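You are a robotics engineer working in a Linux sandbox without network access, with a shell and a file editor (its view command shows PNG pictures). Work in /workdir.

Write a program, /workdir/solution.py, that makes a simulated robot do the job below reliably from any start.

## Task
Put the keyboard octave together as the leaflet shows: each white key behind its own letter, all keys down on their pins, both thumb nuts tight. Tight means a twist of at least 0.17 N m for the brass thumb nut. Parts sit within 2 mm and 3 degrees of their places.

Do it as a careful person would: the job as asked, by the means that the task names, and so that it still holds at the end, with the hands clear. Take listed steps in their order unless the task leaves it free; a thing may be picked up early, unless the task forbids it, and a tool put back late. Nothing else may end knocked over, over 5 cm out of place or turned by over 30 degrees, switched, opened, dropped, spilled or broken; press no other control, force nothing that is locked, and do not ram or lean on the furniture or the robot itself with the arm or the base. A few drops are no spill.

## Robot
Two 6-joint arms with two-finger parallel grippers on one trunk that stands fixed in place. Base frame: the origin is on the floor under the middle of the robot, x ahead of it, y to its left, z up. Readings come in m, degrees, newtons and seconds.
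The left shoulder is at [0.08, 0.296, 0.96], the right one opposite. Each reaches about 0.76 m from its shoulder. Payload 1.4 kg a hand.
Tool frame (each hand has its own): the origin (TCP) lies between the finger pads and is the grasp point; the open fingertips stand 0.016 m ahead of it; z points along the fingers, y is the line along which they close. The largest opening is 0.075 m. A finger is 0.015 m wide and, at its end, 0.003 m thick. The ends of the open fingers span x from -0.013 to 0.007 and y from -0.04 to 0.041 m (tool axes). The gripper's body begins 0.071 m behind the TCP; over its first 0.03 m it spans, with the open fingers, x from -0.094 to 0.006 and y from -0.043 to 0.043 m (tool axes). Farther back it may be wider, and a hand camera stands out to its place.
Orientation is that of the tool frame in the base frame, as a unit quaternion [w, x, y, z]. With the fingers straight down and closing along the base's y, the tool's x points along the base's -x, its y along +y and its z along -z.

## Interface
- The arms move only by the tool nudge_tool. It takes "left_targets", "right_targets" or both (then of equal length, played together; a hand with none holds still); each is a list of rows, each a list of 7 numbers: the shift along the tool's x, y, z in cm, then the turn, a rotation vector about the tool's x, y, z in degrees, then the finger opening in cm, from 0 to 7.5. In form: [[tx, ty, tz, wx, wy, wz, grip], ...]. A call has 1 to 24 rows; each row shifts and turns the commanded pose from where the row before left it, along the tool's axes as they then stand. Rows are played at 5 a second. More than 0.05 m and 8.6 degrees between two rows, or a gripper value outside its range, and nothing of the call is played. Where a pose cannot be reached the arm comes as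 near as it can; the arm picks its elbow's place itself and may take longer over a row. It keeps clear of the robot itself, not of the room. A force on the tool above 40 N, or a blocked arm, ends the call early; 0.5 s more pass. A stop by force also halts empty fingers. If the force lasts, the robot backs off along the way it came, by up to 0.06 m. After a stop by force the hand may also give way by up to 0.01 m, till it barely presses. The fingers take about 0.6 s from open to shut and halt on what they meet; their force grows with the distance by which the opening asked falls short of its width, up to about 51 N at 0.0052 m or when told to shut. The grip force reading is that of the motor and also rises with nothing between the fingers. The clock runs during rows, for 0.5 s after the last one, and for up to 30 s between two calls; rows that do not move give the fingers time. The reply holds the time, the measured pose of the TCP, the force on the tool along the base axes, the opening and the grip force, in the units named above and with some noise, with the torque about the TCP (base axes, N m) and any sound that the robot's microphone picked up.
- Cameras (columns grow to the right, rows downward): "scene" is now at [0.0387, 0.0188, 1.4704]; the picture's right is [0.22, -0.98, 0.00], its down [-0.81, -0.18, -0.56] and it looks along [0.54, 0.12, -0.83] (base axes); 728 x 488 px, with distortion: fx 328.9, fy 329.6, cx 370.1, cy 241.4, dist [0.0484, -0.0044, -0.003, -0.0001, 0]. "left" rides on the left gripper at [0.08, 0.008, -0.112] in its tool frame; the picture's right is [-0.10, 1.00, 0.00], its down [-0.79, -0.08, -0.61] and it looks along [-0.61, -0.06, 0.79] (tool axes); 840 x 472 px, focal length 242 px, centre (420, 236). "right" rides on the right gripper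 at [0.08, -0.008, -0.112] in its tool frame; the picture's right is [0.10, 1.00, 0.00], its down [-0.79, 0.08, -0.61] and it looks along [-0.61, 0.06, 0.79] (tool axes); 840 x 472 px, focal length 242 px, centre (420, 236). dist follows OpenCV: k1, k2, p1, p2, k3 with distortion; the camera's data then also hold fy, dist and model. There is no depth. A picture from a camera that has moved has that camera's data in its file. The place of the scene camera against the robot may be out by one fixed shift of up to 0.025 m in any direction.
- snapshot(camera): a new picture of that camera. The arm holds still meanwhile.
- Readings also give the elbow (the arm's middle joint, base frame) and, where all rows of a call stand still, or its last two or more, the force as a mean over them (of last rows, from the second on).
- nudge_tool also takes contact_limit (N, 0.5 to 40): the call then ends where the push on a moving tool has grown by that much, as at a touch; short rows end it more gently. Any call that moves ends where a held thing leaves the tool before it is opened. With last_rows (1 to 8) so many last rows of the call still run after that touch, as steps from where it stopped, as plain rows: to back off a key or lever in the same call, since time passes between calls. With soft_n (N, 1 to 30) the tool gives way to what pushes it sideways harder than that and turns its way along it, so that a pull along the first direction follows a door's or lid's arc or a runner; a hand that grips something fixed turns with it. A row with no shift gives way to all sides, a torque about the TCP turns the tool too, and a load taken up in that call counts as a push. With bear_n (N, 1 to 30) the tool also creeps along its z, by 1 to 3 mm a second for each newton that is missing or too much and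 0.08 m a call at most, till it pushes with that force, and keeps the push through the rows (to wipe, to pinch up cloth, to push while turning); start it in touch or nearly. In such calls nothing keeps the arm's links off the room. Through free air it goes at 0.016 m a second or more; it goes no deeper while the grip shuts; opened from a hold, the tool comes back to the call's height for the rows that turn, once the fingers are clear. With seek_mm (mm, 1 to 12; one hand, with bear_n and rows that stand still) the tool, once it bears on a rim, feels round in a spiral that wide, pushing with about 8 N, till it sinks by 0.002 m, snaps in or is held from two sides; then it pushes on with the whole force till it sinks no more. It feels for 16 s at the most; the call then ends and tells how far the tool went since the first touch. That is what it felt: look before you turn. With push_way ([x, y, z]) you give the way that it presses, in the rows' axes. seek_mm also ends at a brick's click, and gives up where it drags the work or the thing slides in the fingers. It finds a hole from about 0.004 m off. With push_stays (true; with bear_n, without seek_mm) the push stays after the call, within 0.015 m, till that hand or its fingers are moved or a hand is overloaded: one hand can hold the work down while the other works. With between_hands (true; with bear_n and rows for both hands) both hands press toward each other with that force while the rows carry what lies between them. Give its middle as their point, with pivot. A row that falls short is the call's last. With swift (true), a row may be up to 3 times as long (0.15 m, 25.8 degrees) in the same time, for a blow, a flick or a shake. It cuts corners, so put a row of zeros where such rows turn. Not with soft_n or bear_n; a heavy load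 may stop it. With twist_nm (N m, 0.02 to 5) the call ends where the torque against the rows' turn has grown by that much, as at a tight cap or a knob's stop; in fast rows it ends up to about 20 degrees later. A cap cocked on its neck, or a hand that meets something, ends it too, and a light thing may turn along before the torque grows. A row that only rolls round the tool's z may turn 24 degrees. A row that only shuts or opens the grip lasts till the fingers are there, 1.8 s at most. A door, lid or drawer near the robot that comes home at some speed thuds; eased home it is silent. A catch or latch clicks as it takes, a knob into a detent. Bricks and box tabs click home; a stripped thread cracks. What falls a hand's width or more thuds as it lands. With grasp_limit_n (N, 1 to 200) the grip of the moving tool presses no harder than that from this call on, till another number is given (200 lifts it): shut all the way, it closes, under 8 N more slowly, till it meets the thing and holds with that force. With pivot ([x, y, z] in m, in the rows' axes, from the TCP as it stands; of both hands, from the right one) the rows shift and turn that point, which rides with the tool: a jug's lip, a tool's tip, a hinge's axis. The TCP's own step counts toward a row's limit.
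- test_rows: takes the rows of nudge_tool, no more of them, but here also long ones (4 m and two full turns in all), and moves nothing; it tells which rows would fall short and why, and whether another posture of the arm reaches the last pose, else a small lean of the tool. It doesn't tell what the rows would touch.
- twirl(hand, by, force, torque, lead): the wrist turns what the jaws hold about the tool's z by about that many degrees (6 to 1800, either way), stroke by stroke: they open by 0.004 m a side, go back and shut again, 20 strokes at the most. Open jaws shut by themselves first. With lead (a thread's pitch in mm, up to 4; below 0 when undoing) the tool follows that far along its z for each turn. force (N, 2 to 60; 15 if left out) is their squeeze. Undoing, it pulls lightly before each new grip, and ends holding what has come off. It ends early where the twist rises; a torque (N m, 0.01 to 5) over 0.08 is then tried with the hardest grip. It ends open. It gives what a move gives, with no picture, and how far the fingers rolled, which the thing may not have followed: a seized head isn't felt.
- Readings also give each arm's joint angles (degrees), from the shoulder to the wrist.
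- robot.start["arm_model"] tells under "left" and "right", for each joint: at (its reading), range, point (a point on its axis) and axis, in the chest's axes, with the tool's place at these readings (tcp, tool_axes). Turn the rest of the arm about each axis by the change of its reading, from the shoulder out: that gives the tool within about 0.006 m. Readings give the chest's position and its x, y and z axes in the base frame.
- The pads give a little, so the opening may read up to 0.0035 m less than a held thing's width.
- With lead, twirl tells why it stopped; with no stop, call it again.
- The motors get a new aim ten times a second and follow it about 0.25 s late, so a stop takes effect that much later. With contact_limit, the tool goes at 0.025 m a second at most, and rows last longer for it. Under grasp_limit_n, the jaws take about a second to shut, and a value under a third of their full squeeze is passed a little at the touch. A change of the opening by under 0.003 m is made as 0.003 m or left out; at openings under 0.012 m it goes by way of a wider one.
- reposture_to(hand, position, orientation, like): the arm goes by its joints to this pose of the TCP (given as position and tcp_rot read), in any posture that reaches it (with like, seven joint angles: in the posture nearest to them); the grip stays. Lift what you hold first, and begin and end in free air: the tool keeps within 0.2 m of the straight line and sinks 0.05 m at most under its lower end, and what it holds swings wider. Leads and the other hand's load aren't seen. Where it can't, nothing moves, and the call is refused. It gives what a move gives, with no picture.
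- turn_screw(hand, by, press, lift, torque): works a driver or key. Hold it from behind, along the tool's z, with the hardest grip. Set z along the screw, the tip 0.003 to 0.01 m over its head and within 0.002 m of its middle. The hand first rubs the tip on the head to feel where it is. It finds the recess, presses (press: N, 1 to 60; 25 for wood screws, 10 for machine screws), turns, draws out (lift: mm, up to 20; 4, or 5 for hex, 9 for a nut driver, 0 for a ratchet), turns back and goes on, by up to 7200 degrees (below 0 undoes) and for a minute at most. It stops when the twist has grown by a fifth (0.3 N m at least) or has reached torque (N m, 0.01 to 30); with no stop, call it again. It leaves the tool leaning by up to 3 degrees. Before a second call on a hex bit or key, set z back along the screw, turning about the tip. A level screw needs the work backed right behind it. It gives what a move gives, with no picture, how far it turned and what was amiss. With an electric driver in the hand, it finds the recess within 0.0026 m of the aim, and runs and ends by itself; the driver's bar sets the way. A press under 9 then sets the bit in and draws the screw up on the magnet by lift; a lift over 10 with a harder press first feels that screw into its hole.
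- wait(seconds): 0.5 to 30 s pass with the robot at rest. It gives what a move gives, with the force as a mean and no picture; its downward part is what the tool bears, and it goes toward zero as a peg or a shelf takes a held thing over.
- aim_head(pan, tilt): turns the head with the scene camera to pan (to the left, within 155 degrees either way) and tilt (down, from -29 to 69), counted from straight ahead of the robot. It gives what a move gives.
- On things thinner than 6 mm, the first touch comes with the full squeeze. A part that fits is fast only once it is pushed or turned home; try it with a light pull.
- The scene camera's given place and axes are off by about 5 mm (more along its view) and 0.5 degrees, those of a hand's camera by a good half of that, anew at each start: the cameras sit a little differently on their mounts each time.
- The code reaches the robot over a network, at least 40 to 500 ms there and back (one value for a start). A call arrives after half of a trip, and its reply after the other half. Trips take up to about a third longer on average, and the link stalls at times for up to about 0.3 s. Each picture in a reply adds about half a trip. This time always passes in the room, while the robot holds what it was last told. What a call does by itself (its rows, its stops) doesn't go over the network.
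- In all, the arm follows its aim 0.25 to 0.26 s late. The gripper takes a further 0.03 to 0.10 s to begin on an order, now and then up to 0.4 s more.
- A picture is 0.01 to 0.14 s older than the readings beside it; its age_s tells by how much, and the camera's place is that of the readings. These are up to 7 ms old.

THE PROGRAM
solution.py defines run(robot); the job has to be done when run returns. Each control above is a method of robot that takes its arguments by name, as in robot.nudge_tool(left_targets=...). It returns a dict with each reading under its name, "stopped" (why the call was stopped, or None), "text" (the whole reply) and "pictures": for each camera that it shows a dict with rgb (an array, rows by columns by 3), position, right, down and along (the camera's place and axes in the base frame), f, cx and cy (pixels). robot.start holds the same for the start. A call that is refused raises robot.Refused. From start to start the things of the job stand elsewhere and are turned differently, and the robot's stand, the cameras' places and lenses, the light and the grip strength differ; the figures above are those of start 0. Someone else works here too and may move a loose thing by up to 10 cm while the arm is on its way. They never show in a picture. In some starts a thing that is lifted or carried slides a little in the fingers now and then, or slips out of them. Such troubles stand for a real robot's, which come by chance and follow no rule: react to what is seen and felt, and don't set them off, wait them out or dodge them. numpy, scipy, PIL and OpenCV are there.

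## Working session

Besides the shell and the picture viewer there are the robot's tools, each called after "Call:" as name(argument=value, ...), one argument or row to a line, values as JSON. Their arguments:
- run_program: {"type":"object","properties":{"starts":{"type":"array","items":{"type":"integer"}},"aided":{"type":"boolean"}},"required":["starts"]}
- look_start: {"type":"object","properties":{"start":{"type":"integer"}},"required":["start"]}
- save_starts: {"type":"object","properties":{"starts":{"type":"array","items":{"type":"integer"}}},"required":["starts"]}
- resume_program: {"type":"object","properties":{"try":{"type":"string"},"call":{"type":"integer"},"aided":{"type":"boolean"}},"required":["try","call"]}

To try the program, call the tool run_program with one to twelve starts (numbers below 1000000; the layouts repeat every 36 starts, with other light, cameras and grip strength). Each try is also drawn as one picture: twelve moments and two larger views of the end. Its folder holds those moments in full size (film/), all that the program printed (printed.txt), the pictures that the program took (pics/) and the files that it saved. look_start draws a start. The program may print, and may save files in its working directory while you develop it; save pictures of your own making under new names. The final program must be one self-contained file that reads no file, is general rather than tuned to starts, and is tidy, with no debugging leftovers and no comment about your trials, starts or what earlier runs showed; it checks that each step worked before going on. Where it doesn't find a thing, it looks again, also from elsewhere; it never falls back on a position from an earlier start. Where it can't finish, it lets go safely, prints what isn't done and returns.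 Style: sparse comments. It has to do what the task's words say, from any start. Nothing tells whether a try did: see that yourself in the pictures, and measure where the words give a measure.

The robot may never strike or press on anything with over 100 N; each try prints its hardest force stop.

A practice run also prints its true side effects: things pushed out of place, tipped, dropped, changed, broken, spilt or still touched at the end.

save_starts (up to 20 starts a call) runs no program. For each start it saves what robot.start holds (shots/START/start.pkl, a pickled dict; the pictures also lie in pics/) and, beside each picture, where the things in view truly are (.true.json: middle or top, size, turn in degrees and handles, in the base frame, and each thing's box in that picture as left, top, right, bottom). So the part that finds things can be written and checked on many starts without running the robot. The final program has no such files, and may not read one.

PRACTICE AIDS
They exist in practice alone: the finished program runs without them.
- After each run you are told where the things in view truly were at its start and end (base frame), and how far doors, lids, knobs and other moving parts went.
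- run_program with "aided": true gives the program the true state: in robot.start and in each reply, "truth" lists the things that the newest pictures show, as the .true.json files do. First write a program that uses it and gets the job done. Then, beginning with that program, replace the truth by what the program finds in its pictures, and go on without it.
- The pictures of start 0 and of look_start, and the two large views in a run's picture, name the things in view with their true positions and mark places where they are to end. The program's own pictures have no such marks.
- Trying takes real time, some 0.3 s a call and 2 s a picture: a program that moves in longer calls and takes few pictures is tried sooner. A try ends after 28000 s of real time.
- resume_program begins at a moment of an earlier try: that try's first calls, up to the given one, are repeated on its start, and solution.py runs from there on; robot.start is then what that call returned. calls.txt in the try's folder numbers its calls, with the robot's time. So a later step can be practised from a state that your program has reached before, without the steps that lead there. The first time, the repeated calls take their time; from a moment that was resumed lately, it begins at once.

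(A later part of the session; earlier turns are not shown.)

```bash
cd /workdir; sed -n 305,385p src/j_job.py
```

```text
        length, ledge = end[0] - hole[0], SHANK_TOP - (inv(self.bench.frame.world) @ seat)[2, 3]
        lean = shift(z=-8) @ about(hole, turn(y=-2.4)) if kind == "rail" else EYE
        for side in (0, 0, 0.7, -0.7, 1.4, -1.4):
            if kind == "cheek" and self.spot(hole, seat)[2] > ledge - 2.5 and not self.work_down(seat @ shift(z=ledge - 5), hole):
                continue
            x, y, _ = np.clip(self.spot(hole, seat), -1.2, 1.2) * (kind != "rail")
            lined = seat @ shift(x, y) @ about(hole, turn(z=np.degrees((side - y) / length)))
            if self.spot(end, seat)[2] > meets - 2.5 or kind not in ON_STUDS:
                self.align(lined @ shift(z=meets + 2.5) @ lean, hole, (1.6, 1.0, 1.5, 1.3, 1.0, np.degrees(0.5 / abs(length))), rounds=3)
            if kind in ON_STUDS:
                heights = [h for h in [meets - 6] + [ledge - 6.5] * (kind == "rail") if h < self.spot(end, seat)[2] - 2]
                if not all(self.work_down(lined @ shift(z=height), hole, end) for height in heights):
                    continue
            self.lower(lined @ shift(z=rest) @ inv(self.held.local), apply(self.held.local, hole))
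            self.sight()
            if max(self.spot(hole, seat)[2], self.spot(end, seat)[2]) < max(rest + 3, 7.5):
                return
        raise Trouble(f"the {describe(kind)} doesn't go down")

    def insert(self, seat):
        kind = self.held.kind
        aimed = seat @ shift(y=OUTWARD * (kind == "cheek") * np.sign((inv(self.bench.frame.world) @ seat)[1, 3]))
        self.thread(aimed)
        if kind != "nut":
            self.seat(aimed)

    def inspect(self, kind, seat, wide=False):
        """The pose of the part fitted last against its seat."""
        part, seated, others = Part(kind, seat), Part(kind, seat), self.bench.bodies()[:-1]
        part.sigma, seated.sigma = np.r_[1, 1, 4, np.radians([1, 3, 1])], 2 * PLAY
        view, hand = self.sight(wide, [Node(seat, part.shape, margin=3.0)])
        fit([(view, [seated], others + [hand])], (2, 1.5))
        find(view, part, others, [hand], [(0, 0), (0, 0), (10, 1), (0, 0), (5, 1), (0, 0)])
        if seated.score > part.score - {"nut": 0.0, "black": 0.16}.get(kind, 0.1):
            part = seated
        lying = inv(seat) @ part.world
        if part.score < 0.5 or lying[2, 3] < -4:
            raise Absent(f"the {describe(kind)} is not on its seat")
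        return lying

    def press(self, point):
        """Pushes down on a point with the shut fingers."""
        yaw = heading(self.bench.frame.world)
        ways = [(aside, tilt) for aside in (0, -20, 20, -40, 40) for tilt in range(12, 50, 6)]
        goals = np.array([finger_pose(*point, yaw + aside, tilt) for aside, tilt in ways])
        goal = goals[np.argmin(strain(self, goals, 0) + [abs(aside) / 60 + tilt / 40 for aside, tilt in ways])]
        self.travel(shift(z=30) @ goal)
        self.sight(wide=True)
        self.squeeze(0)
        self.move(shift(z=16) @ goal, pace=12)
        self.settle(shift(z=16) @ goal, TIP, (2, 1, 2, 3, 3, 3), tries=6)
        self.move(shift(z=-16) @ goal, pace=5, learn=False)
        self.move(shift(z=36) @ goal, pace=12)

    def confirm(self, kind, seat):
        """Makes sure that the part fitted last is down, and presses it if it isn't."""
        hole, end = fitting(kind)[:2]
        self.grip, self.fix, wide = 60, self.frame_fix, self.parked
        if wide:
            self.travel(shift(z=np.random.default_rng().uniform(25, 40)) @ seat @ self.grasp.pose)
        for attempt in range(4):
            self.squeeze(60)
            heights = apply(self.inspect(kind, seat, wide), [hole, end])[:, 2]
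            if heights.max() < (2.0 if kind in ON_STUDS else 1.5) + 0.5 * attempt:
                return
            spot = np.add(hole, np.subtract(end, hole) * (0.3 if heights[0] > heights[1] else 0.6))
            self.press(apply(seat, (*spot[:2], np.vstack(SHAPES[kind].corners)[:, 2].max())))
        raise Trouble(f"the {describe(kind)} stays up")

    def span(self, seat, grasp, relief):
        """The widest range of turns about a stud that the hand can make with this grasp, from its counterclockwise end."""
        turns = np.arange(110, -111, -5)
        tools = np.array([seat @ turn(z=a) @ grasp.pose for a in turns])
        free = np.minimum(self.slack(tools), self.slack(shift(z=30) @ tools)) > 6
        free &= relief.room(shift(z=8) @ tools, hand_points(self, NUT_GAP)) > 0
        runs = np.split(turns, np.nonzero(np.diff(free))[0] + 1)[int(not free[0])::2]
        return max(runs, key=len, default=turns[:1])

    def stroke(self, place, first, last, haste, **options):
        """Turns the hand about the upright axis of a place, as fast as the joints keep to it."""
        turns = np.linspace(first, last, int(abs(last - first) / 4) + 2)
```

```bash
cd /workdir; cat src/g_plan.py src/h_map.py
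```

```text
# ---------------------------------------------------------------- planning

class Part(Node):
    def __init__(self, kind, local, parent=None):
        super().__init__(local, SHAPES[kind], parent)
        self.kind, self.merit = kind, 0.0

    @property
    def middle(self):
        return apply(self.world, middle_of(self.kind))


def middle_of(kind):
    corners = np.vstack(SHAPES[kind].corners)
    return (corners.min(0) + corners.max(0)) / 2 * [1, 1, 0]


def alike(kind):
    """The turns that leave a part of this kind as it was."""
    return np.array(LIKENESS.get(kind, [EYE]))


def body_points(kind):
    """Points on the underside of a part."""
    low, high = (np.array([f(c, axis=0) for c in SHAPES[kind].corners]) for f in (np.min, np.max))
    return np.array([(x, y, 0.0) for a, b in zip(low, high) if a[2] < 5
                     for x in np.linspace(a[0], b[0], int((b[0] - a[0]) / 11) + 2)
                     for y in np.linspace(a[1], b[1], int((b[1] - a[1]) / 15) + 2)])


def hull_points(kind):
    """Points on all sides of a part."""
    return np.vstack([body_points(kind), np.vstack(SHAPES[kind].corners)])


def hand_points(arm, opening):
    """Points on the fingers, and a little outside the gripper's body and the camera."""
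    finger = [(6, 17), (6, 9), (6, 0), (6, -12), (6, -27), (7, -45), (-7.7, 13), (-15, 5), (-23, -4), (-34, -16), (-48, -32)]
    points = [(x, side * (opening / 2 + y), z) for x, z in finger for side in (1, -1)
              for y in (0, np.interp(z, [-42, -11.5, 17], [20, 7.7, 3]))]
    wide = 47 + opening / 4
    points += [(x, y, -54 + min(x + 50, 0) / 4) for x in np.linspace(-98, 15, 7) for y in np.linspace(-wide, wide, 7)]
    housing = [(x + 9 * (1 if arm.name == "right" else -1), y, z) for x in (-23, -8, 8, 23) for y in (-23, 0, 23) for z in (-26, 3)]
    return np.vstack([points, apply(arm.mount, housing)])


def finger_pose(x, y, z, yaw, tilt):
    """The tool's pose that has the lowest corner of the fingers at this place."""
    return shift(x, y, z) @ grip_axes(yaw, tilt) @ shift(-6, 0, -17)


class Grasp:
    """A hold of a part: along is where the finger ends lie on it, and tip how high."""

    def __init__(self, along, tip, tilt, width, yaw=0, aside=0.0, final=False, cost=0.0):
        self.pose = finger_pose(along, aside, tip, yaw, tilt)
        self.tip, self.tilt, self.width, self.final = tip, tilt, width, final
        self.cost = cost + ((tilt - 20) / 30) ** 2


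def grasps_of(kind):
    out = []
    for tilt in (5, 12, 20, 28, 36, 42, 47, 51):
        if kind in LETTERS:
            i = LETTERS.index(kind)
            tip = 10.0 if kind == "F" else 4.0
            out += [Grasp(x + tilt / 4, tip, tilt, TAILS[i], final=tilt < 45, cost=cost) for x, cost in ((-30, 0), (-46, 0.5))]
            out += [Grasp(x, 4, tilt, TAILS[i], yaw, cost=0.3) for x, yaw in ((-62, 0), (-45, 180), (-10, 180), (16, 180))]
            out += [Grasp(-113, 4, tilt, 22.5, 0, head_y(i), cost=0.3), Grasp(-95, 4, tilt, 22.5, 180, head_y(i), cost=0.3)]
        elif kind == "black":
            out += [Grasp(x, 17.5, tilt, 10.2, final=tilt < 45, cost=cost) for x, cost in ((-22, 0), (-38, 0.5))]
            out += [Grasp(x, 17.5, tilt, 10.2, yaw, cost=0.3) for x, yaw in ((-64, 0), (-18, 180), (-45, 180))]
        elif kind == "cheek":
            out += [Grasp(x + 0.45 * tilt, 13, tilt, 26.8, final=tilt < 45, cost=cost) for x, cost in ((-46, 0), (-62, 0.6))]
            out += [Grasp(x, 9, tilt, 26.8, cost=cost) for x, cost in ((-75, 0.2), (-100, 0.5), (-122, 1.0))]
        elif kind == "rail":
            out += [Grasp(x, 4, tilt, 17.8, final=tilt < 40, cost=cost) for x, cost in ((-55, 0), (-30, 0.3), (-78, 0.4), (0, 0.8))]
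        else:
            out.append(Grasp(tilt / 8 - 6, 3.5, tilt, 23.5, final=tilt < 50))
    return out


class Relief:
    """How high things stand on the table, on a grid."""
    CORNER, CELL, SIZE = np.array([100.0, -760.0]), 2.0, (450, 720)

    def __init__(self, things, clutter):
        self.heights = clutter.astype(np.float32)
        for thing in things:
            self.add(thing)
        self.grow()

    @classmethod
    def cells(cls, points):
        return (points[..., :2] - cls.CORNER) / cls.CELL

    @classmethod
    def patch(cls, points):
        mask = np.zeros(cls.SIZE, np.uint8)
        return cv2.fillConvexPoly(mask, cv2.convexHull(np.round(cls.cells(points)[:, ::-1]).astype(np.int32)), 1) > 0

    def add(self, thing):
        solids = list(thing.shape.corners)
        if thing.kind == "leaflet":
            solids = [np.array([(x, y, (a + 12) * 1.73) for x in (a - 6, 240) for y in (-218, 218)]) for a in range(0, 150, 12)]
        if thing.kind == "frame":
            solids += [np.array([(x + dx, y, z) for dx in (-3, 3) for y in (-80, 80)])
                       for x, z in ((PIN_X, PIN_TOP), (1.7, GUIDE_TOP), (-46.4, GUIDE_TOP))]
            solids += [np.array([(STUD_X + dx, y + dy, STUD_TOP) for dx in (-6, 6) for dy in (-6, 6)]) for y in (STUD_Y, -STUD_Y)]
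        for corners in solids:
            corners = apply(thing.world, corners)
            self.heights = np.maximum(self.heights, self.patch(corners) * np.float32(corners[:, 2].max() - TABLE))

    def grow(self):
        self.grown = [cv2.dilate(self.heights, cv2.getStructuringElement(cv2.MORPH_ELLIPSE, (n, n))) for n in (3, 9, 17)]

    @classmethod
    def sample(cls, layer, poses, points):
        """The layer's values under these points at each pose, and the points' heights."""
        world = points.astype(np.float32) @ poses[:, :3, :3].transpose(0, 2, 1).astype(np.float32) + poses[:, None, :3, 3]
        cells = np.clip(np.round(cls.cells(world)).astype(int), 0, np.array(cls.SIZE) - 1)
        return layer[cells[..., 0], cells[..., 1]], world[..., 2] - TABLE

    def room(self, poses, points, margin=0):
        """The least height of the points above what stands under them, at each pose."""
        under, height = self.sample(self.grown[margin], poses, points)
        return (height - under).min(1)


def widen(mask, mm):
    size = 2 * int(mm / Relief.CELL) + 1
    return cv2.dilate(mask.astype(np.uint8), cv2.getStructuringElement(cv2.MORPH_ELLIPSE, (size, size))) > 0


def strain(arm, tools, opening, relief=None):
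    """What it costs to bring the tool to each pose from above. It is infinite where that can't be done."""
    slack = np.minimum(arm.slack(tools), arm.slack(shift(z=40) @ tools))
    cost = np.where(slack > 7, 10 / np.maximum(slack, 1), np.inf)
    able = np.nonzero(slack > 7)[0]
    if relief is not None and len(able):
        points = hand_points(arm, opening)
        cost[able] += np.where(relief.room(tools[able], points) > 0, relief.room(tools[able], points, 1) <= 0, np.inf)
    return cost


class Planner:
    """Finds holds and resting places that lead a part of one kind to its seat."""

    def __init__(self, holds, kind, relief, ground, parking):
        self.holds, self.kind, self.relief, self.ground, self.parking = holds, kind, relief, ground, parking

    def table(self, poses, relief):
        """Costs of each hold at each pose, and the likeness of the pose that it suits best. The seat has no relief."""
        options = poses[:, None] @ alike(self.kind)
        costs = np.full((len(self.holds),) + options.shape[:2], np.inf)
        for cost, (arm, grasp) in zip(costs, self.holds):
            if grasp.final or relief:
                cost[:] = grasp.cost + strain(arm, options.reshape(-1, 4, 4) @ grasp.pose, grasp.width + 10, relief).reshape(cost.shape)
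        return costs.min(2), options[np.arange(len(poses)), costs.argmin(2)]

    def spots(self):
        """Free resting places and their costs."""
        yaws = [0] if self.kind == "nut" else range(0, 360 // len(alike(self.kind)), 15)
        cells = np.argwhere(self.ground[::8, ::8] & (self.relief.grown[1][::8, ::8] == 0)) * 8 * Relief.CELL + Relief.CORNER
        poses = np.concatenate([np.tile(shift(z=TABLE) @ turn(z=yaw) @ shift(*-middle_of(self.kind)), (len(cells), 1, 1))
                                for yaw in yaws])
        poses[:, :2, 3] += np.tile(cells, (len(yaws), 1))
        points = body_points(self.kind)
        poses = poses[Relief.sample(self.ground, poses, points)[0].all(1) & (self.relief.room(poses, points, 1) > -1)]
        costs = 0.7 * (self.relief.room(poses, points, 2) < -1)
        keep = np.random.default_rng(0).permutation(len(poses))[:2500 // len(alike(self.kind))]
        return poses[keep], costs[keep]

    def routes(self, seat, stops):
        """For each hold the cost of the rest of the way, and where it sets the part down (None is the seat)."""
        cost = self.table(seat[None], None)[0][:, 0]
        ends = [None] * len(cost)
        if stops:
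            poses, extra = self.spots()
            table, turned = self.table(poses, self.relief)
            for _ in range(stops if len(poses) else 0):
                onward = table + (table + cost[:, None]).min(0) + extra + 4
                for i, spot in enumerate(onward.argmin(1)):
                    if onward[i, spot] < cost[i] or self.parking:
                        cost[i], ends[i] = onward[i, spot], turned[i, spot]
        return cost, ends

    def carry(self, start, seat, relief=None):
        """The first leg from start: cost, arm, grasp, the pose to take the part for and where to set it down."""
        first, turned = (t[:, 0] for t in self.table(start[None], relief or self.relief))
        best = (np.inf,)
        for stops in ((2,) if self.parking else (0, 2)) if np.isfinite(first).any() else ():
            if best[0] > 7:
                cost, ends = self.routes(seat, stops)
                cost = cost + first + np.array([np.inf if self.parking and end is None else 0 for end in ends])
                i = cost.argmin()
                best = (cost[i], *self.holds[i], turned[i], ends[i])
        return best if np.isfinite(best[0]) else None

    def drag(self, start):
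        """A way to draw a part nearer with a fingertip on its top: the arm and the tool's first and last pose."""
        corners = np.vstack(SHAPES[self.kind].corners)
        low, high = corners.min(0), corners.max(0)
        top = 16.0 if self.kind in LETTERS else high[2]
        ends = {"nut": [(0, 0)], "black": [(-68, 0), (-12, 0)]}.get(self.kind, [(low[0] + 15, 0), (high[0] - 15, 0)])
        middle, points, options = middle_of(self.kind), body_points(self.kind), []
        for arm in {arm for arm, _ in self.holds}:
            for x, y in ends:
                spot = np.array([x, middle[1] if x < middle[0] else y, top])
                first = apply(start, spot)
                radial = np.degrees(np.arctan2(*(first - arm.chain.points[0])[1::-1]))
                for way in radial + np.arange(-60, 61, 15):
                    poses = trail(start, spot, middle, -turn(z=way)[:3, 0] * 10, 15)
                    hits = np.cumsum(self.relief.room(poses, points) < -1)
                    for n in (5, 9, 14):
                        for tilt in (30, 40, 48, 54):
                            tools = np.array([finger_pose(*apply(p, spot), radial, tilt) for p in poses[:n + 1:n // 4]]
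                                             + [finger_pose(*apply(poses[n], spot), radial, tilt)])
                            cost = strain(arm, tools, 0, self.relief).max() + tilt / 30 + n / 15 + hits[n] / 2
                            if np.isfinite(cost) and Relief.sample(self.ground, poses[n:n + 1], points)[0].mean() > 0.7:
                                options.append((cost, poses[n], arm, tools[0], tools[-1]))
        if not options:
            return None
        after = self.table(np.array([option[1] for option in options]), self.relief)[0].min(0)
        return options[np.argmin(np.minimum(after, 9) + [option[0] for option in options])][2:]


def trail(start, spot, middle, step, count):
    """The poses of a part that is drawn along by one spot, and swings in behind it."""
    poses = [start]
    for _ in range(count):
        point = apply(poses[-1], spot)
        lever = (point - apply(poses[-1], middle)) * [1.6, 1.6, 0]
        swing = np.degrees(np.cross(lever, step)[2] / (lever @ lever + 400))
        poses.append(shift(*point + step) @ turn(z=swing) @ shift(*-point) @ poses[-1])
    return np.array(poses)


def seats():
    """Name, kind and pose on the frame of each part, in the leaflet's order."""
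    out = [(f"key {k}", k, shift(PIN_X, y, FELT)) for k, y in zip(LETTERS, WHITE_Y)]
    out += [(f"black key {k} sharp", "black", shift(PIN_X, y, FELT)) for k, y in zip("CDFGA", BLACK_Y)]
    sides = (("left", STUD_Y), ("right", -STUD_Y))
    out += [(f"{side} cheek block", "cheek", shift(STUD_X, y, BOARD)) for side, y in sides]
    out += [("stop rail", "rail", shift(STUD_X, 0, CHEEK_TOP) @ turn(z=90))]
    return out + [(f"{side} thumb nut", "nut", shift(STUD_X, y, RAIL_TOP)) for side, y in sides]


# ---------------------------------------------------------------- searching the whole table

WHITE = (0.92, -0.35, -0.23)
TINTS = {"black": (-0.29, -0.28, -0.26), "cheek": (0.01, 0.10, 0.03), "rail": (0.32, -0.08, 0.09),
         "nut": (0.17, -0.12, 0.45), "frame": (-0.18, 0.42, -0.34)}
TINT_NOISE = np.array([0.16, 0.04, 0.05])
HUES = dict(zip(LETTERS, (-7, 25, 72, 150, 204, 254, 286)))
PLAY = np.r_[0.3, 0.25, 0.15, np.radians([0.3, 0.1, 0.2])]
ON_TABLE = np.r_[6, 6, 0.01, 1e-4, 1e-4, np.radians(6)]


def stencil(kind):
    """A filter that adds up a thing's own colour and takes off the same colour round it, with its height."""
    solids, height = SHAPES[kind].corners, np.vstack(SHAPES[kind].corners)[:, 2].max() * 0.7
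    if kind == "frame":
        solids, height = solids[1:4], FELT
    elif kind == "leaflet":
        solids, height = [plane(0, 24, -212, 212, 0, 4)], 0
    elif kind in LETTERS:
        solids = [np.minimum(corners, (-8, 99, 99)) for corners in solids]
    middle = middle_of(kind) * (kind != "leaflet")
    half = int(np.linalg.norm((np.vstack(solids) - middle)[:, :2], axis=1).max() / Relief.CELL) + 8
    inside = np.zeros((2 * half + 1,) * 2, np.uint8)
    for corners in solids:
        cells = (corners - middle)[:, 1::-1] / Relief.CELL + half
        cv2.fillConvexPoly(inside, cv2.convexHull(np.round(cells * 16).astype(np.int32)), 1, shift=4)
    gap = cv2.distanceTransform(1 - inside, cv2.DIST_L2, 3)
    outside = (gap > 1.5) & (gap < 5.5)
    if kind == "leaflet":
        outside[half + 12:] = False
    return (inside / inside.sum() - outside / outside.sum()).astype(np.float32), middle, height


class Chart:
    """A picture laid flat on the table."""
    GRID = np.dstack([np.moveaxis(np.indices(Relief.SIZE), 0, -1) * Relief.CELL + Relief.CORNER, np.full(Relief.SIZE, TABLE)])

    def __init__(self, view, screens=()):
        self.view, self.screens = view, list(screens)
        self.tints = view.tints(plane(300, 700, -400, 400, TABLE, 10), screens).astype(np.float32)
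        coarse = self.GRID[::3, ::3]
        shown = view.shows(coarse.reshape(-1, 3), screens).reshape(coarse.shape[:2])
        self.shown = np.repeat(np.repeat(shown, 3, 0), 3, 1)

    def flat(self, height=0.0):
        uv = self.view.pixels(self.GRID + height * UP).astype(np.float32)
        return cv2.remap(self.tints, uv, None, cv2.INTER_LINEAR) * self.shown[..., None]

    def candidates(self, kind, count, odds):
        """The places where the colours suit a thing of this kind best, as (value, pose)."""
        kernel, middle, height = stencil(kind)
        tints, own = self.flat(height) / TINT_NOISE, TINTS.get(kind, WHITE) / TINT_NOISE
        share = tints @ own / (own @ own)
        aside = np.linalg.norm(tints - share[..., None] * own, axis=2) / (2 + 0.3 * np.linalg.norm(own))
        likeness = (np.clip(share, 0, 1) * np.exp(-0.5 * aside ** 2)).astype(np.float32)
        yaws = {"nut": [0], "frame": range(-48, 49, 3), "leaflet": range(-24, 25, 2)}.get(
            kind, range(0, 360 // len(alike(kind)), 5))
        best, turns, half = np.zeros(Relief.SIZE, np.float32), np.zeros(Relief.SIZE), len(kernel) // 2
        for yaw in yaws:
            turned = cv2.warpAffine(kernel, cv2.getRotationMatrix2D((half, half), yaw, 1), kernel.shape)
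            value = cv2.filter2D(likeness, -1, turned) * odds
            turns[value > best], best = yaw, np.maximum(best, value)
        out = []
        while len(out) < count and best.max() > 0.12:
            cell = np.unravel_index(best.argmax(), best.shape)
            out.append((best[cell], pose(self.GRID[cell]) @ turn(z=turns[cell]) @ shift(*-middle)))
            near = np.vstack(SHAPES[kind].corners) * [1, 0.3, 1]
            best[widen(Relief.patch(apply(out[-1][1], near)), 12)] = 0
        return out

    def detect(self, kinds, count, odds, known, memory=()):
        """Up to count things that have one of these shapes and stand clear of the known ones, the surest first."""
        found, out = [], []
        options = [(value, kind, place) for kind in kinds for value, place in self.candidates(kind, count + 3, odds)]
        options += [(0.36, part.kind, part.world) for part in memory]
        for value, kind, place in sorted(options, key=lambda option: -option[0]):
            if len(kinds) == 1 or not any(overlap(Part(kind, place), other) for other in found):
                for part in [Part(kind, place)] + [Part(kind, place @ reversal(kind))] * (kind == "black"):
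                    part.sigma = ON_TABLE
                    find(self.view, part, known, self.screens, [(6, 1), (3, 1), (0, 0), (0, 0), (0, 0), (3, 1.5)], 1)
                    part.merit, part.sigma = value * part.score ** 2 * min(1.0, part.seen / 8), None
                    found.append(part)
        for part in sorted(found, key=lambda item: -item.merit):
            if len(out) < count and part.merit > 0.08 and not any(overlap(part, other) for other in out + known):
                out.append(part)
        return out

    def front_edge(self, frame):
        """Where the table ends before the frame, along the frame's x."""
        xs = np.arange(-110.0, -420.0, -1.0)
        points = apply(frame.world, [[(x, y, 0) for y in range(-330, 331, 6)] for x in xs])
        colours = np.log(np.maximum(self.view.colours(self.view.pixels(points)), 0) + 6)
        steps = np.percentile(np.linalg.norm(colours[6:] - colours[:-6], axis=2), 35, axis=1)
        first = np.argmax(steps > 0.16)
        return xs[3 + first + steps[first:first + 5].argmax()]

    def clutter(self, explained):
        """Where something else than the bare table shows."""
        tints = cv2.GaussianBlur(self.flat(), (0, 0), 1.5)
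        odd = (np.linalg.norm(tints[..., 1:], axis=2) > 0.25) | (tints[..., 0] > 0.45)
        return widen(cv2.morphologyEx((odd & ~explained).astype(np.uint8), cv2.MORPH_OPEN, np.ones((4, 4))), 12)


def footprint(thing, margin=0):
    return widen(Relief.patch(apply(thing.world, np.vstack(thing.shape.corners))), margin)


def overlap(a, b):
    """Whether much of a lies on b's ground."""
    if b.kind == "leaflet" or np.linalg.norm(a.middle - b.middle) > 260:
        return False
    return Relief.sample(footprint(b), a.world[None], body_points(a.kind) * [1, 0.5, 1])[0].mean() > 0.4


def reversal(kind):
    return shift(*2 * middle_of(kind)) @ turn(z=180)


def hue_misses(view, key, letters):
    """By how many degrees the hue of a white key's dot differs from the hue of each letter."""
    y = head_y(LETTERS.index(key.kind))
    spots = (plane(-4.5, 4.5, -4.5, 4.5, 16, 1.5) + (DOT_X, y, 0), plane(-92, -84, -5, 5, 16, 2) + (0, y, 0))
    dot, white = (view.colours(view.pixels(apply(key.world, s))).mean(0) + 1 for s in spots)
    red, green, blue = dot / white
    return np.abs(wrap(np.degrees(np.arctan2(green - blue, red - green)) - np.array([HUES[k] for k in letters])))


def name_keys(view, keys, letters):
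    """Gives the white keys those of these letters that suit their dots best."""
    misses = np.array([hue_misses(view, key, letters) for key in keys]).reshape(-1, len(letters))
    pairs = zip(*linear_sum_assignment(np.minimum(misses, 70) ** 2))
    return [Part(letters[j], keys[i].local) for i, j in pairs if misses[i, j] < 60]


class Bench:
    """What is known of the things on the table."""

    def __init__(self):
        self.frame = self.leaflet = self.table = self.ground = self.clutter = None
        self.todo, self.loose, self.doubts, self.head_fix = seats(), [], [], EYE
        self.fitted, self.memory = [], []

    def things(self, without=None):
        return [thing for thing in self.loose + [self.frame, self.leaflet] if thing not in (without, None)]

    def relief(self, without=None, extra=()):
        return Relief(self.things(without) + list(extra), self.clutter)

    def missing(self):
        kinds = [kind for _, kind, _ in self.todo]
        for part in self.loose:
            kinds.remove(part.kind)
        return kinds

    def count(self, number):
        """Counts so many parts of the leaflet as fitted."""
        self.todo, self.fitted = seats()[number:], [(kind, seat) for _, kind, seat in seats()[:number]]
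        self.frame.shape = frame_shape()
        for kind, seat in self.fitted:
            self.frame.shape.join(SHAPES[kind], seat)

    def bodies(self):
        """The bare frame and the fitted parts, each free within its play."""
        return [Node(self.frame.world, SHAPES["frame"])] + [
            Node(self.frame.world @ seat, SHAPES[kind], sigma=PLAY) for kind, seat in self.fitted]

    def find_frame(self, chart):
        if not self.fitted:
            found = chart.detect(["frame"], 1, 1.0, [])
            if found:
                self.frame, self.frame.shape = found[0], frame_shape()
            return bool(found)
        last, self.frame.sigma = self.frame.local, ON_TABLE
        for reach, step, angle in ((4, 2, 0), (108, 4, 30)):
            self.frame.local = last
            find(chart.view, self.frame, [], chart.screens, [(reach, step)] * 2 + [(0, 0)] * 3 + [(angle, 3)])
            if self.frame.score > 0.6:
                break
        else:
            self.frame.local = last
        self.frame.sigma = None
        return self.frame.score > 0.6

    def level(self, view, things):
        """Finds the height and the lean of the scene camera from things of known size."""
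        given = inv(self.head_fix) @ view.camera.world
        head = Node(pose(given[:3, 3]), sigma=np.r_[0.01, 0.01, 20, np.radians([0.5, 0.5, 0.001])])
        head.local = self.head_fix @ head.prior
        view.camera = Node(inv(head.prior) @ given, parent=head)
        for thing in things:
            thing.prior, thing.sigma = thing.local, ON_TABLE * [5, 5, 1, 1, 1, 1]
        fit([(view, things, [])], (3, 2, 2, 1.5))
        for thing in things:
            thing.sigma = None
        self.head_fix, view.camera = head.local @ inv(head.prior), Node(view.camera.world)

    def find_table(self, chart):
        """The table as far as its front edge and the leaflet show it."""
        local = apply(inv(self.frame.world), Chart.GRID)
        self.table = local[..., 0] > chart.front_edge(self.frame)
        for value, place in chart.candidates("leaflet", 1, (local[..., 0] > 90) & (np.abs(local[..., 1]) < 400)):
            if value > 0.3:
                self.leaflet = Part("leaflet", place)
                self.table &= chart.view.clear(Chart.GRID.reshape(-1, 3), [self.leaflet]).reshape(Relief.SIZE)

    def find_parts(self, chart):
        """Adds what the chart shows of the missing parts."""
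        away = np.linalg.norm(Chart.GRID - self.frame.world[:3, 3], axis=2)
        odds = np.exp(-(away / 700) ** 4) * self.table * ~footprint(self.frame)
        for place in self.doubts:
            odds *= np.where(np.linalg.norm(Chart.GRID - place, axis=2) < 20, 0.5, 1)
        if self.clutter is not None:
            odds *= np.where(self.clutter > 0, 0.6, 1)
        missing = self.missing()
        memory = [part for part in self.memory if all(np.linalg.norm(part.middle - place) > 20 for place in self.doubts)]
        letters = [kind for kind in missing if kind in LETTERS]
        if letters:
            keys = chart.detect("CDE", len(letters), odds, self.things(), [part for part in memory if part.kind in letters])
            self.loose += name_keys(chart.view, keys, letters)
        for kind in ("black", "rail", "cheek", "nut"):
            if kind in missing:
                self.loose += chart.detect([kind], missing.count(kind), odds, self.things(), [p for p in memory if p.kind == kind])

    def find_ground(self, chart):
        """Where other things stand, and where a part may be set down."""
        corners = np.vstack([apply(t.world, np.vstack(t.shape.corners)) for t in self.things(self.leaflet)])
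        explained = widen(Relief.patch(corners), 24)
        ground = Relief.patch(np.vstack([corners, corners - 150 * self.frame.world[:3, 0]]))
        self.ground = ground & ~widen(~self.table, 4)
        self.clutter = (chart.clutter(explained | widen(~self.table, 10)) & ~self.ground) * 60.0
```

```bash
cd /workdir; for n in 1 2 4 6 7 8 9 10; do echo == $n; grep  'RAISED\|STOPPED\|TEXT\|wrench=\|tighten ' runs/030_start$n/trace.txt | grep -v 'stroke RAISED\|twist' | cut -c1-130; done
```

```text
== 1
 718 1055    lower RAISED Trouble("the right arm can't reach along its way")
 718 1055   thread RAISED Trouble("the right arm can't reach along its way")
 718 1055  carry RAISED Trouble("the right arm can't reach along its way")
1080 1613   seat RAISED Trouble("the cheek block doesn't go down")
1080 1613  carry RAISED Trouble("the cheek block doesn't go down")
1247 1886   seat RAISED Trouble("the cheek block doesn't go down")
1247 1886  carry RAISED Trouble("the cheek block doesn't go down")
1412 2147  tighten left tilt 12 90..-110
1479 2319    STOPPED stopped in row 19 (left hand): the torque grew by the amount asked; the commanded pose is now the measured on
1483 2324   wrench= 0.35 idle 0.03 at -94
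1491 2344    locate RAISED Mislaid('the thumb nut is not where it was')
1491 2344   pick RAISED Mislaid('the thumb nut is not where it was')
1491 2344  carry RAISED Mislaid('the thumb nut is not where it was')
1499 2366    locate RAISED Mislaid('the thumb nut is not where it was')
1499 2366   pick RAISED Mislaid('the thumb nut is not where it was')
1499 2366  carry RAISED Mislaid('the thumb nut is not where it was')
1507 2388    locate RAISED Mislaid('the thumb nut is not where it was')
1507 2388   pick RAISED Mislaid('the thumb nut is not where it was')
1507 2388  carry RAISED Mislaid('the thumb nut is not where it was')
1548 2455  tighten right tilt 36 105..-40
1640 2680  tighten RAISED Mislaid('the thumb nut is not between the fingers')
1645 2692  tighten right tilt 36 105..-40
1686 2807    STOPPED stopped in row 5 (right hand): the torque grew by the amount asked; the commanded pose is now the measured on
1690 2812   wrench= 0.41 idle 0.04 at -13
== 2
 553 1064   locate RAISED Mislaid('the cheek block is not where it was')
 553 1064  drag RAISED Mislaid('the cheek block is not where it was')
 758 1473  tighten left tilt 36 45..-100
 879 1817  tighten RAISED Mislaid('the thumb nut is not between the fingers')
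 884 1830  tighten left tilt 36 45..-95
 903 1880    STOPPED stopped in row 6 (left hand): the held thing left the tool; the commanded pose is now the measured one
 922 1913   wrench= 0.00 idle 0.06 at -6
 931 1933    STOPPED stopped in row 4 (left hand): the torque grew by the amount asked; the commanded pose is now the measured one
 935 1939   wrench= 0.54 idle 0.06 at -55
 964 2004  tighten right tilt 12 110..-75
1037 2206    STOPPED stopped in row 17 (right hand): the torque grew by the amount asked; the commanded pose is now the measured o
1042 2214   wrench= 0.40 idle 0.07 at -60
== 4
 258  460    STOPPED stopped in row 6 (left hand): the held thing left the tool; the commanded pose is now the measured one
 259  461   pick RAISED Stopped('the left arm stopped (stopped in row 6 (left hand): the held thing left the tool; the commanded p
 259  461  carry RAISED Stopped('the left arm stopped (stopped in row 6 (left hand): the held thing left the tool; the commanded p
 926 1551  tighten left tilt 12 100..-110
 994 1732    STOPPED stopped in row 10 (left hand): the torque grew by the amount asked; the commanded pose is now the measured on
 998 1737   wrench= 0.37 idle 0.06 at 17
1085 1873  tighten left tilt 36 40..-100
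1211 2215  tighten RAISED Mislaid('the thumb nut is not between the fingers')
1216 2228  tighten left tilt 36 40..-100
1227 2253    STOPPED stopped in row 4 (left hand): the torque grew by the amount asked; the commanded pose is now the measured one
1231 2259   wrench= 0.42 idle 0.10 at -57
== 6
== 7
 583  871   thread RAISED Trouble("the right arm can't reach along its way")
 583  871  carry RAISED Trouble("the right arm can't reach along its way")
 616  931   thread RAISED Trouble("the right arm can't reach along its way")
 616  931  carry RAISED Trouble("the right arm can't reach along its way")
 634  973   thread RAISED Trouble("the right arm can't reach its goal")
 634  973  carry RAISED Trouble("the right arm can't reach its goal")
 687 1059   thread RAISED Trouble("the right arm can't reach along its way")
 687 1059  carry RAISED Trouble("the right arm can't reach along its way")
 706 1100   thread RAISED Trouble("the right arm can't reach its goal")
 706 1100  carry RAISED Trouble("the right arm can't reach its goal")
 726 1143   thread RAISED Trouble("the right arm can't reach along its way")
 726 1143  carry RAISED Trouble("the right arm can't reach along its way")
 744 1183   thread RAISED Trouble("the right arm can't reach its goal")
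 744 1183  carry RAISED Trouble("the right arm can't reach its goal")
 760 1218    STOPPED stopped in row 1 (right hand): the force on the tool passed its limit at 40 N (the readings are from after th
 761 1219   pick RAISED Stopped('the right arm stopped (stopped in row 1 (right hand): the force on the tool passed its limit at 4
 761 1219  carry RAISED Stopped('the right arm stopped (stopped in row 1 (right hand): the force on the tool passed its limit at 4
 797 1283    TEXT right hand out of reach, approached as far as the arm can: row 1 (row 1: the arm can't take that pose from this 
 798 1284   thread RAISED Stopped('the right arm stopped (out of reach)')
 798 1284  carry RAISED Stopped('the right arm stopped (out of reach)')
== 8
 318  554    TEXT left hand out of reach, approached as far as the arm can: row 1 (row 1: the arm can't take that pose from this p
 319  554   pick RAISED Stopped('the left arm stopped (out of reach)')
 319  554  carry RAISED Stopped('the left arm stopped (out of reach)')
 649 1059   thread RAISED Trouble("the right arm can't reach along its way")
 649 1059  carry RAISED Trouble("the right arm can't reach along its way")
1023 1749   seat RAISED Trouble("the cheek block doesn't go down")
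1023 1749  carry RAISED Trouble("the cheek block doesn't go down")
1233 2127  tighten left tilt 12 105..-110
1296 2289    STOPPED stopped in row 5 (left hand): the torque grew by the amount asked; the commanded pose is now the measured one
1302 2297   wrench= 0.34 idle 0.09 at 64
1360 2402  tighten left tilt 36 30..-90
1514 2776    STOPPED stopped in row 10 (left hand): the torque grew by the amount asked; the commanded pose is now the measured on
1518 2782   wrench= 0.33 idle 0.08 at 4
== 9
 499  826   thread RAISED Trouble("the right arm can't reach its goal")
 499  826  carry RAISED Trouble("the right arm can't reach its goal")
 774 1297  tighten left tilt 12 85..-110
 855 1484    STOPPED stopped in row 5 (left hand): the torque grew by the amount asked; the commanded pose is now the measured one
 866 1499   wrench= 0.34 idle 0.07 at 30
 901 1570  tighten right tilt 28 100..-50
1029 1886    STOPPED stopped in row 15 (right hand): the torque grew by the amount asked; the commanded pose is now the measured o
1034 1893   wrench= 0.52 idle 0.10 at -1
== 10
 365  628   thread RAISED Trouble("the left arm can't reach along its way")
 365  628  carry RAISED Trouble("the left arm can't reach along its way")
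1019 1627  tighten left tilt 20 50..-110
1098 1827    STOPPED stopped in row 20 (left hand): the torque grew by the amount asked; the commanded pose is now the measured on
1100 1829   wrench= 0.00 idle 0.01 at -109
1120 1879    STOPPED stopped in row 4 (left hand): the torque grew by the amount asked; the commanded pose is now the measured one
1124 1884   wrench= 0.39 idle 0.01 at -82
1133 1907    locate RAISED Mislaid('the thumb nut is not where it was')
1133 1907   pick RAISED Mislaid('the thumb nut is not where it was')
1133 1907  carry RAISED Mislaid('the thumb nut is not where it was')
1168 1970  tighten right tilt 12 110..-80
1251 2174    STOPPED stopped in row 11 (right hand): the torque grew by the amount asked; the commanded pose is now the measured o
1256 2181   wrench= 0.38 idle 0.05 at 2
```

```bash
cd /workdir; cat src/d_kin.py; F='sight=\|locate=\|dip=\|lower=\|checkpoint\|stroke='; awk '$1>=540 && $1<=640' runs/030_start7/trace.txt | cut -c1-170 | head -80; echo; awk '$1>=750' runs/030_start7/trace.txt | cut -c1-250 | head -40
```

```text
# ---------------------------------------------------------------- arms

JOINTS = [0, 1, 3, 4, 5, 6]
STRETCHED = 18.0


def grip_axes(yaw=0.0, tilt=0.0):
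    """Fingers down, leaning forward by tilt, with the camera behind them."""
    return turn(z=yaw) @ turn(y=180.0 - tilt)


def read_pose(position, quaternion):
    return pose(np.array(position) * 1000, Rotation.from_quat(np.roll(quaternion, -1)).as_matrix())


def camera_pose(picture):
    axes = Rotation.from_matrix(np.array([picture["right"], picture["down"], picture["along"]]).T)
    return pose(np.array(picture["position"]) * 1000, axes.as_matrix())


class Chain:
    """The kinematics of one arm. Joint angles are in degrees."""

    def __init__(self, model, chest):
        self.at, self.range = np.array(model["at"])[JOINTS], np.array(model["range"])[JOINTS]
        self.points = apply(chest, np.array(model["point"])[JOINTS] * 1000)
        self.axes = unit(np.array(model["axis"], float)[JOINTS]) @ chest[:3, :3].T
        self.tool = chest @ pose(np.array(model["tcp"]) * 1000,
                                 Rotation.from_matrix(np.array(model["tool_axes"]).T).as_matrix())
        self.points[4] += self.axes[4] * ((self.points[5] - self.points[4]) @ self.axes[4])

    def links(self, q):
        """The tool's pose, with the point and the axis of each joint."""
        t, points, axes = np.eye(4), np.empty((6, 3)), np.empty((6, 3))
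        for i, angle in enumerate(np.radians(q - self.at)):
            points[i], axes[i] = t[:3, :3] @ self.points[i] + t[:3, 3], t[:3, :3] @ self.axes[i]
            r = rot(self.axes[i] * angle)
            t = t @ pose(self.points[i] - r @ self.points[i], r)
        return t @ self.tool, points, axes

    def forward(self, q):
        return self.links(q)[0]

    def rates(self, q, point=None):
        """Shift of a point on the tool and turn of the tool, both per degree of each joint."""
        t, points, axes = self.links(q)
        arms = (t[:3, 3] if point is None else point) - points
        return np.vstack([np.cross(axes, arms).T, axes.T]) * np.pi / 180

    def guess(self, goals):
        """Joint angles for many poses in closed form, with the elbow up. They are nan out of reach."""
        home, base = self.points, self.points[0]
        way = (goals @ np.r_[apply(inv(self.tool), home[4]), 1])[:, :3] - base
        radial, home_radial = unit(way * [1, 1, 0]), unit((home[4] - base) * [1, 1, 0])
        flat = lambda v, r: (v * r).sum(-1) + 1j * v[..., 2]
        about = lambda i, angles: Rotation.from_rotvec(np.outer(np.nan_to_num(angles), self.axes[i])).as_matrix()
        upper, fore = flat(home[2] - home[1], home_radial), flat(home[3] - home[2], home_radial)
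        pitch = np.exp(1j * np.angle(flat(goals[:, :3, 2], radial) / flat(self.tool[:3, 2], home_radial)))
        span = flat(way, radial) - flat(home[1] - base, home_radial) - flat(home[4] - home[3], home_radial) * pitch
        cosine = (abs(span) ** 2 + abs(upper) ** 2 - abs(fore) ** 2) / (2 * abs(span) * abs(upper))
        lifted = span / abs(span) * abs(upper) * np.exp(1j * np.arccos(np.clip(cosine, -1, 1)))
        q = np.zeros((len(goals), 6))
        q[:, 0] = np.arctan2(np.cross(home_radial, radial) @ self.axes[0], radial @ home_radial)
        q[:, 1:4] = -np.diff(np.angle([1 + 0 * span, lifted / upper, (span - lifted) / fore, pitch]), axis=0).T
        left = (about(0, q[:, 0]) @ about(1, q[:, 1:4].sum(1))).transpose(0, 2, 1) @ goals[:, :3, :3]
        for i, column in ((4, 2), (5, 0)):
            have, want = np.cross(self.axes[i], self.tool[:3, column]), np.cross(self.axes[i], left[:, :, column])
            q[:, i] = np.arctan2(np.cross(have, want) @ self.axes[i], want @ have)
            left = about(i, -q[:, i]) @ left
        q = np.degrees(q) + self.at
        q[:, 3::2] = wrap(q[:, 3::2])
        return np.where(np.abs(cosine[:, None]) < 1, q, np.nan)

    def solve(self, goal, start=None):
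        """Joint angles for a pose, or None."""
        q = self.guess(goal[None])[0] if start is None else np.array(start, float)
        for _ in range(0 if np.isnan(q[0]) else 25):
            t = self.forward(q)
            miss = np.r_[goal[:3, 3] - t[:3, 3], cv2.Rodrigues(goal[:3, :3] @ t[:3, :3].T)[0][:, 0] * 200]
            if np.abs(miss).max() < 0.005:
                return q
            jac = self.rates(q) * np.array([1, 1, 1, 200, 200, 200])[:, None]
            step = np.linalg.solve(jac.T @ jac + 1e-3 * np.eye(6), jac.T @ miss)
            q = q + step * min(1.0, 20 / np.abs(step).max())
        return None

    def slack(self, q):
        """Degrees that are left to the nearest end of a joint's range, or to the stretched elbow."""
        return np.nan_to_num(np.minimum(np.minimum(q - self.range[:, 0], self.range[:, 1] - q).min(-1),
                                        (q[..., 2] - STRETCHED) / 1.5), nan=-1.0)
 545  815    sight= [ 0.11  0.48 25.48 -0.17 -0.15 -0.35] fr 0.92 held 1.00 [ 0.83  0.7  -0.84]
 547  820    dip= True [ 0.1  -0.01 18.96 -0.5   0.3  -0.34]
 548  821    lower= True [ 0.4  -0.5  13.73 -0.24  0.09  0.06]
 549  821    sight= [-1.2   0.55 14.36 -0.21  0.64  0.13] fr 0.92 held 0.99 [-0.41  1.51 -0.22]
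 549  821   seat 
 552  825    sight= [ 0.79  0.64 16.58  0.03 -0.61  0.41] fr 0.92 held 0.97 [ 0.68  1.   -0.85]
 554  829    lower= True [ 0.2   0.3   0.05 -0.01 -0.37  0.4 ]
 555  829    sight= [ 0.64  0.61  0.89  0.04 -0.48  0.35] fr 0.92 held 0.93 [ 0.71  0.93 -0.88]
 558  835  carry= None real 1107
 560  836   sight=  fr 0.93
 560  836  inspect= [ 0.02  0.07  0.02 -0.3   0.03 -0.02] 0.90
 560  836  checkpoint 560 6
 560  836  carry black(313,-293,5)0.38 right cost 1.9 tilt 5 at [-22.   0.  18.] -> None
 562  840    locate= 0.89/110 fix [ 5.6  -0.82  1.98] yaw 4.8
 564  843    locate= 0.96/121 fix [ 5.92 -1.34  1.84] yaw 4.9
 569  850   pick= open 9.8 score 0.95 in hand [ 0.45  0.05 -0.86 -0.23  0.22 -0.1 ]
 569  850   thread black
 571  855    sight= [ 0.58 -1.07 44.15  0.29  0.11 -0.01] fr 0.94 held 0.92 [-0.77  0.5   0.93]
 583  871    sight= [ 4.02  2.37 23.62  0.89 -2.67 -0.2 ] fr 0.93 held 0.92 [ 1.41 -0.51 -2.1 ]
 583  871   thread RAISED Trouble("the right arm can't reach along its way")
 583  871  carry RAISED Trouble("the right arm can't reach along its way")
 584  874   set_down right
 593  892  survey= frame [466.39  13.87   0.57] 0.89 black(311,-293,5)0.32 rail(309,35,110)0.33 cheek(666,-357,111)0.33 cheek(540,-174,162)0.27 nut(411,-236,0)0.43 nut(43
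 593  892  carry black(311,-293,5)0.32 right cost 4.9 tilt 5 at [-22.   0.  18.] -> None
 595  901    locate= 0.87/121 fix [ 5.96 -1.85  1.95] yaw 4.9
 597  904    locate= 0.99/114 fix [ 5.89 -1.69  1.94] yaw 5.1
 602  911   pick= open 9.8 score 0.96 in hand [-0.36  0.08 -0.47 -0.28  0.13 -0.02]
 602  911   thread black
 604  916    sight= [ 0.3   0.48 42.5   0.55 -0.55 -0.26] fr 0.93 held 0.99 [-0.36 -0.8   0.07]
 616  931    sight= [-5.2   0.5  26.27  0.25  0.02  0.06] fr 0.92 held 0.94 [ 0.7  -0.1  -1.73]
 616  931   thread RAISED Trouble("the right arm can't reach along its way")
 616  931  carry RAISED Trouble("the right arm can't reach along its way")
 617  935   set_down right
 626  954  survey= frame [466.38  13.88   0.54] 0.89 black(309,-292,5)0.33 rail(309,35,110)0.32 cheek(666,-357,111)0.35 cheek(540,-175,162)0.29 nut(411,-236,0)0.43 nut(43
 626  954  carry black(309,-292,5)0.33 right cost 7.9 tilt 5 at [-22.   0.  18.] -> None
 628  965    locate= 0.88/117 fix [ 5.44 -2.3   2.24] yaw 5.1
 630  967    locate= 0.94/99 fix [ 5.26 -1.06  2.05] yaw 5.1
 634  973   pick= open 9.8 score 0.97 in hand [ 1.37  0.03  0.47 -0.39 -0.37 -0.06]
 634  973   thread black
 634  973   thread RAISED Trouble("the right arm can't reach its goal")
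 634  973  carry RAISED Trouble("the right arm can't reach its goal")
 635  976   set_down right

 754 1202  survey= frame [466.33  13.83   0.58] 0.89 black(303,-293,5)0.33 rail(309,35,110)0.32 cheek(666,-357,111)0.33 cheek(540,-175,162)0.29 nut(410,-236,0)0.41 nut(431,-288,0)0.38 missing []
 754 1202  carry black(303,-293,5)0.33 right cost 22.9 tilt 5 at [-22.   0.  18.] -> None
 756 1213    locate= 0.83/113 fix [ 6.01 -2.23  2.11] yaw 4.9
 758 1215    locate= 0.99/100 fix [ 5.9  -1.37  2.2 ] yaw 4.8
 760 1218    STOPPED stopped in row 1 (right hand): the force on the tool passed its limit at 40 N (the readings are from after the stop); the commanded pose is now the measured one
 761 1219   pick RAISED Stopped('the right arm stopped (stopped in row 1 (right hand): the force on the tool passed its limit at 40 N (the readings are from after the stop); the commanded pose is now the measured one)')
 761 1219  carry RAISED Stopped('the right arm stopped (stopped in row 1 (right hand): the force on the tool passed its limit at 40 N (the readings are from after the stop); the commanded pose is now the measured one)')
 765 1228  survey= frame [466.38  13.93   0.52] 0.89 black(303,-292,4)0.29 rail(309,35,110)0.33 cheek(666,-357,111)0.34 cheek(540,-174,162)0.30 nut(411,-236,0)0.43 nut(431,-288,0)0.38 missing []
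 765 1228  carry black(303,-292,4)0.29 right cost 25.9 tilt 5 at [-22.   0.  18.] -> None
 767 1239    locate= 0.71/69 fix [ 5.89 -2.01  2.11] yaw 4.6
 769 1241    locate= 0.96/101 fix [ 5.88 -1.61  2.04] yaw 4.8
 774 1248   pick= open 9.8 score 0.97 in hand [ 2.1   0.06  0.29 -0.23 -0.09 -0.19]
 774 1248   thread black
 776 1253    sight= [-1.68 -0.51 46.54  0.06  2.12  0.19] fr 0.93 held 0.92 [0.08 2.53 1.96]
 788 1269    sight= [13.33  3.94 26.76  0.83 -4.18 -0.44] fr 0.91 held 0.96 [ 2.6   0.78 -1.59]
 797 1283    TEXT right hand out of reach, approached as far as the arm can: row 1 (row 1: the arm can't take that pose from this posture; short by 0.004 m and 0.0 degrees)
 798 1284   thread RAISED Stopped('the right arm stopped (out of reach)')
 798 1284  carry RAISED Stopped('the right arm stopped (out of reach)')
 798 1284  Traceback (most recent call last):
  File "<string>", line 125, in main
  File "/workdir/src/j_job.py", line 663, in assemble
    self.persist(self.advance)
    ~~~~~~~~~~~~^^^^^^^^^^^^^^
  File "<string>", line 79, in persist
  File "/workdir/src/j_job.py", line 646, in persist
    if step(*arguments):
       ~~~~^^^^^^^^^^^^
  File "/workdir/src/j_job.py", line 601, in advance
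    return self.fit_next()
           ~~~~~~~~~~~~~^^
  File "/workdir/src/j_job.py", line 577, in fit_next
    return self.carry(*min(legs, key=lambda item: item[1][0]), seat)
           ~~~~~~~~~~^^^^^^^^^^^^^^^^^^^^^^^^^^^^^^^^^^^^^^^^^^^^^^^
  File "<string>", line 37, in g
  File "/workdir/src/j_job.py", line 548, in carry
    self.fit(hand, seat)
    ~~~~~~~~^^^^^^^^^^^^
  File "/workdir/src/j_job.py", line 556, in fit
    hand.insert(seat)
    ~~~~~~~~~~~^^^^^^
```

```bash
cd /workdir; F='sight=\|locate=\|dip=\|lower=\|checkpoint\|stroke='; grep -v "$F" runs/030_start6/trace.txt | cut -c1-420 | grep 'survey\|carry \|scan\|drag\|pull\|set_down' | head -40
```

```text
   8   33  survey= frame [518.39 -27.88   0.34] 0.85 F(376,120,2)0.00 D(634,246,20)0.00 G(559,180,0)0.00 A(563,125,4)0.00 E(508,321,5)0.00 C(382,181,0)0.00 B(407,243,-16)0.00 black(365,-328,5)0.45 black(382,-179,2)0.42 black(430,-292,0)0.40 black(354,-232,-5)0.38 black(465,-381,0)0.36 rail(372,-45,103)0.39 cheek(665,-423,5)0.54 nut(531,-287,0)0.35 nut(623,-347,0)0.31 missing ['cheek']
  40  113  carry rail(372,-45,103)0.39 right cost 9.2 tilt 20 at [-55.   0.   4.] -> [ 532. -200.   15.]
  49  131   set_down right
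  62  154  pull_frame right
  92  213  survey= frame [453.59 -29.64   1.4 ] 0.82 F(376,120,2)0.00 D(634,246,20)0.00 A(562,124,6)0.00 G(559,178,0)0.00 E(508,321,5)0.00 C(381,181,0)0.00 B(407,243,-16)0.00 black(365,-328,5)0.43 black(381,-179,2)0.42 black(354,-232,-5)0.41 black(431,-292,0)0.41 black(465,-381,0)0.38 rail(548,-204,15)0.42 cheek(665,-423,5)0.50 nut(531,-287,0)0.37 nut(623,-347,0)0.32 missing ['cheek']
  92  213  carry C(381,181,0)0.00 left cost 0.5 tilt 20 at [-25.   0.   4.] -> None
 128  265  carry D(634,246,20)0.00 left cost 0.9 tilt 28 at [-23.   0.   4.] -> None
 162  317  carry E(508,321,5)0.00 left cost 0.5 tilt 20 at [-25.   0.   4.] -> None
 196  370  carry F(376,120,2)0.00 left cost 0.6 tilt 20 at [-25.   0.  10.] -> None
 229  416  carry G(559,178,0)0.00 left cost 0.7 tilt 28 at [-23.   0.   4.] -> None
 269  472  carry A(562,124,6)0.00 left cost 0.9 tilt 28 at [-23.   0.   4.] -> None
 301  518  carry B(407,243,-16)0.00 left cost 1.4 tilt 36 at [-21.   0.   4.] -> None
 338  572  carry black(354,-232,-5)0.41 right cost 0.7 tilt 20 at [-22.   0.  18.] -> None
 375  632  carry black(365,-328,5)0.43 right cost 0.6 tilt 20 at [-22.   0.  18.] -> None
 435  719  carry black(381,-179,2)0.42 right cost 0.5 tilt 20 at [-22.   0.  18.] -> None
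 472  770  carry black(431,-292,0)0.41 right cost 0.4 tilt 20 at [-22.   0.  18.] -> None
 501  812  carry black(465,-381,0)0.38 right cost 0.4 tilt 20 at [-22.   0.  18.] -> None
 526  853  carry cheek(665,-423,5)0.50 right cost 1.5 tilt 36 at [-30.   0.  13.] -> None
 652 1053  scan cheek
 672 1122  scan= rail(548,-204,15)0.42 nut(531,-287,0)0.37 nut(623,-347,0)0.32
 681 1143  survey= frame [453.92 -29.61   1.45] 0.92 rail(546,-205,14)0.34 nut(531,-287,0)0.33 nut(623,-347,-1)0.29 missing ['cheek']
 681 1143  scan cheek
 699 1202  scan= rail(546,-205,14)0.34 nut(531,-287,0)0.33 nut(623,-347,-1)0.29
 708 1224  survey= frame [453.89 -29.59   1.43] 0.91 rail(548,-204,15)0.35 nut(531,-287,0)0.34 nut(623,-347,1)0.28 missing ['cheek']
 708 1224  scan cheek
 726 1282  scan= rail(548,-204,15)0.35 nut(531,-287,0)0.34 nut(623,-347,1)0.28
 735 1303  survey= frame [453.91 -29.63   1.43] 0.91 rail(548,-204,15)0.34 nut(531,-287,0)0.33 nut(623,-347,0)0.30 missing ['cheek']
 735 1303  scan cheek
 753 1362  scan= rail(548,-204,15)0.34 nut(531,-287,0)0.33 nut(623,-347,0)0.30
 762 1383  survey= frame [453.88 -29.69   1.44] 0.91 rail(548,-204,15)0.37 nut(531,-287,1)0.36 nut(623,-347,0)0.30 missing ['cheek']
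 762 1383  scan cheek
 781 1442  scan= rail(548,-204,15)0.37 nut(531,-287,1)0.36 nut(623,-347,0)0.30
 790 1463  survey= frame [453.91 -29.67   1.43] 0.90 rail(549,-204,14)0.36 nut(531,-287,0)0.32 nut(623,-348,0)0.28 missing ['cheek']
 790 1463  scan cheek
 808 1522  scan= rail(549,-204,14)0.36 nut(531,-287,0)0.32 nut(623,-348,0)0.28
 817 1543  survey= frame [453.91 -29.68   1.45] 0.92 rail(548,-204,15)0.29 nut(531,-287,0)0.36 nut(623,-347,1)0.29 missing ['cheek']
 817 1543  scan cheek
 835 1601  scan= rail(548,-204,15)0.29 nut(531,-287,0)0.36 nut(623,-347,1)0.29
 844 1623  survey= frame [453.9  -29.6    1.44] 0.91 rail(548,-204,15)0.37 nut(531,-287,0)0.34 nut(623,-347,0)0.30 missing ['cheek']
 844 1623  scan cheek
```

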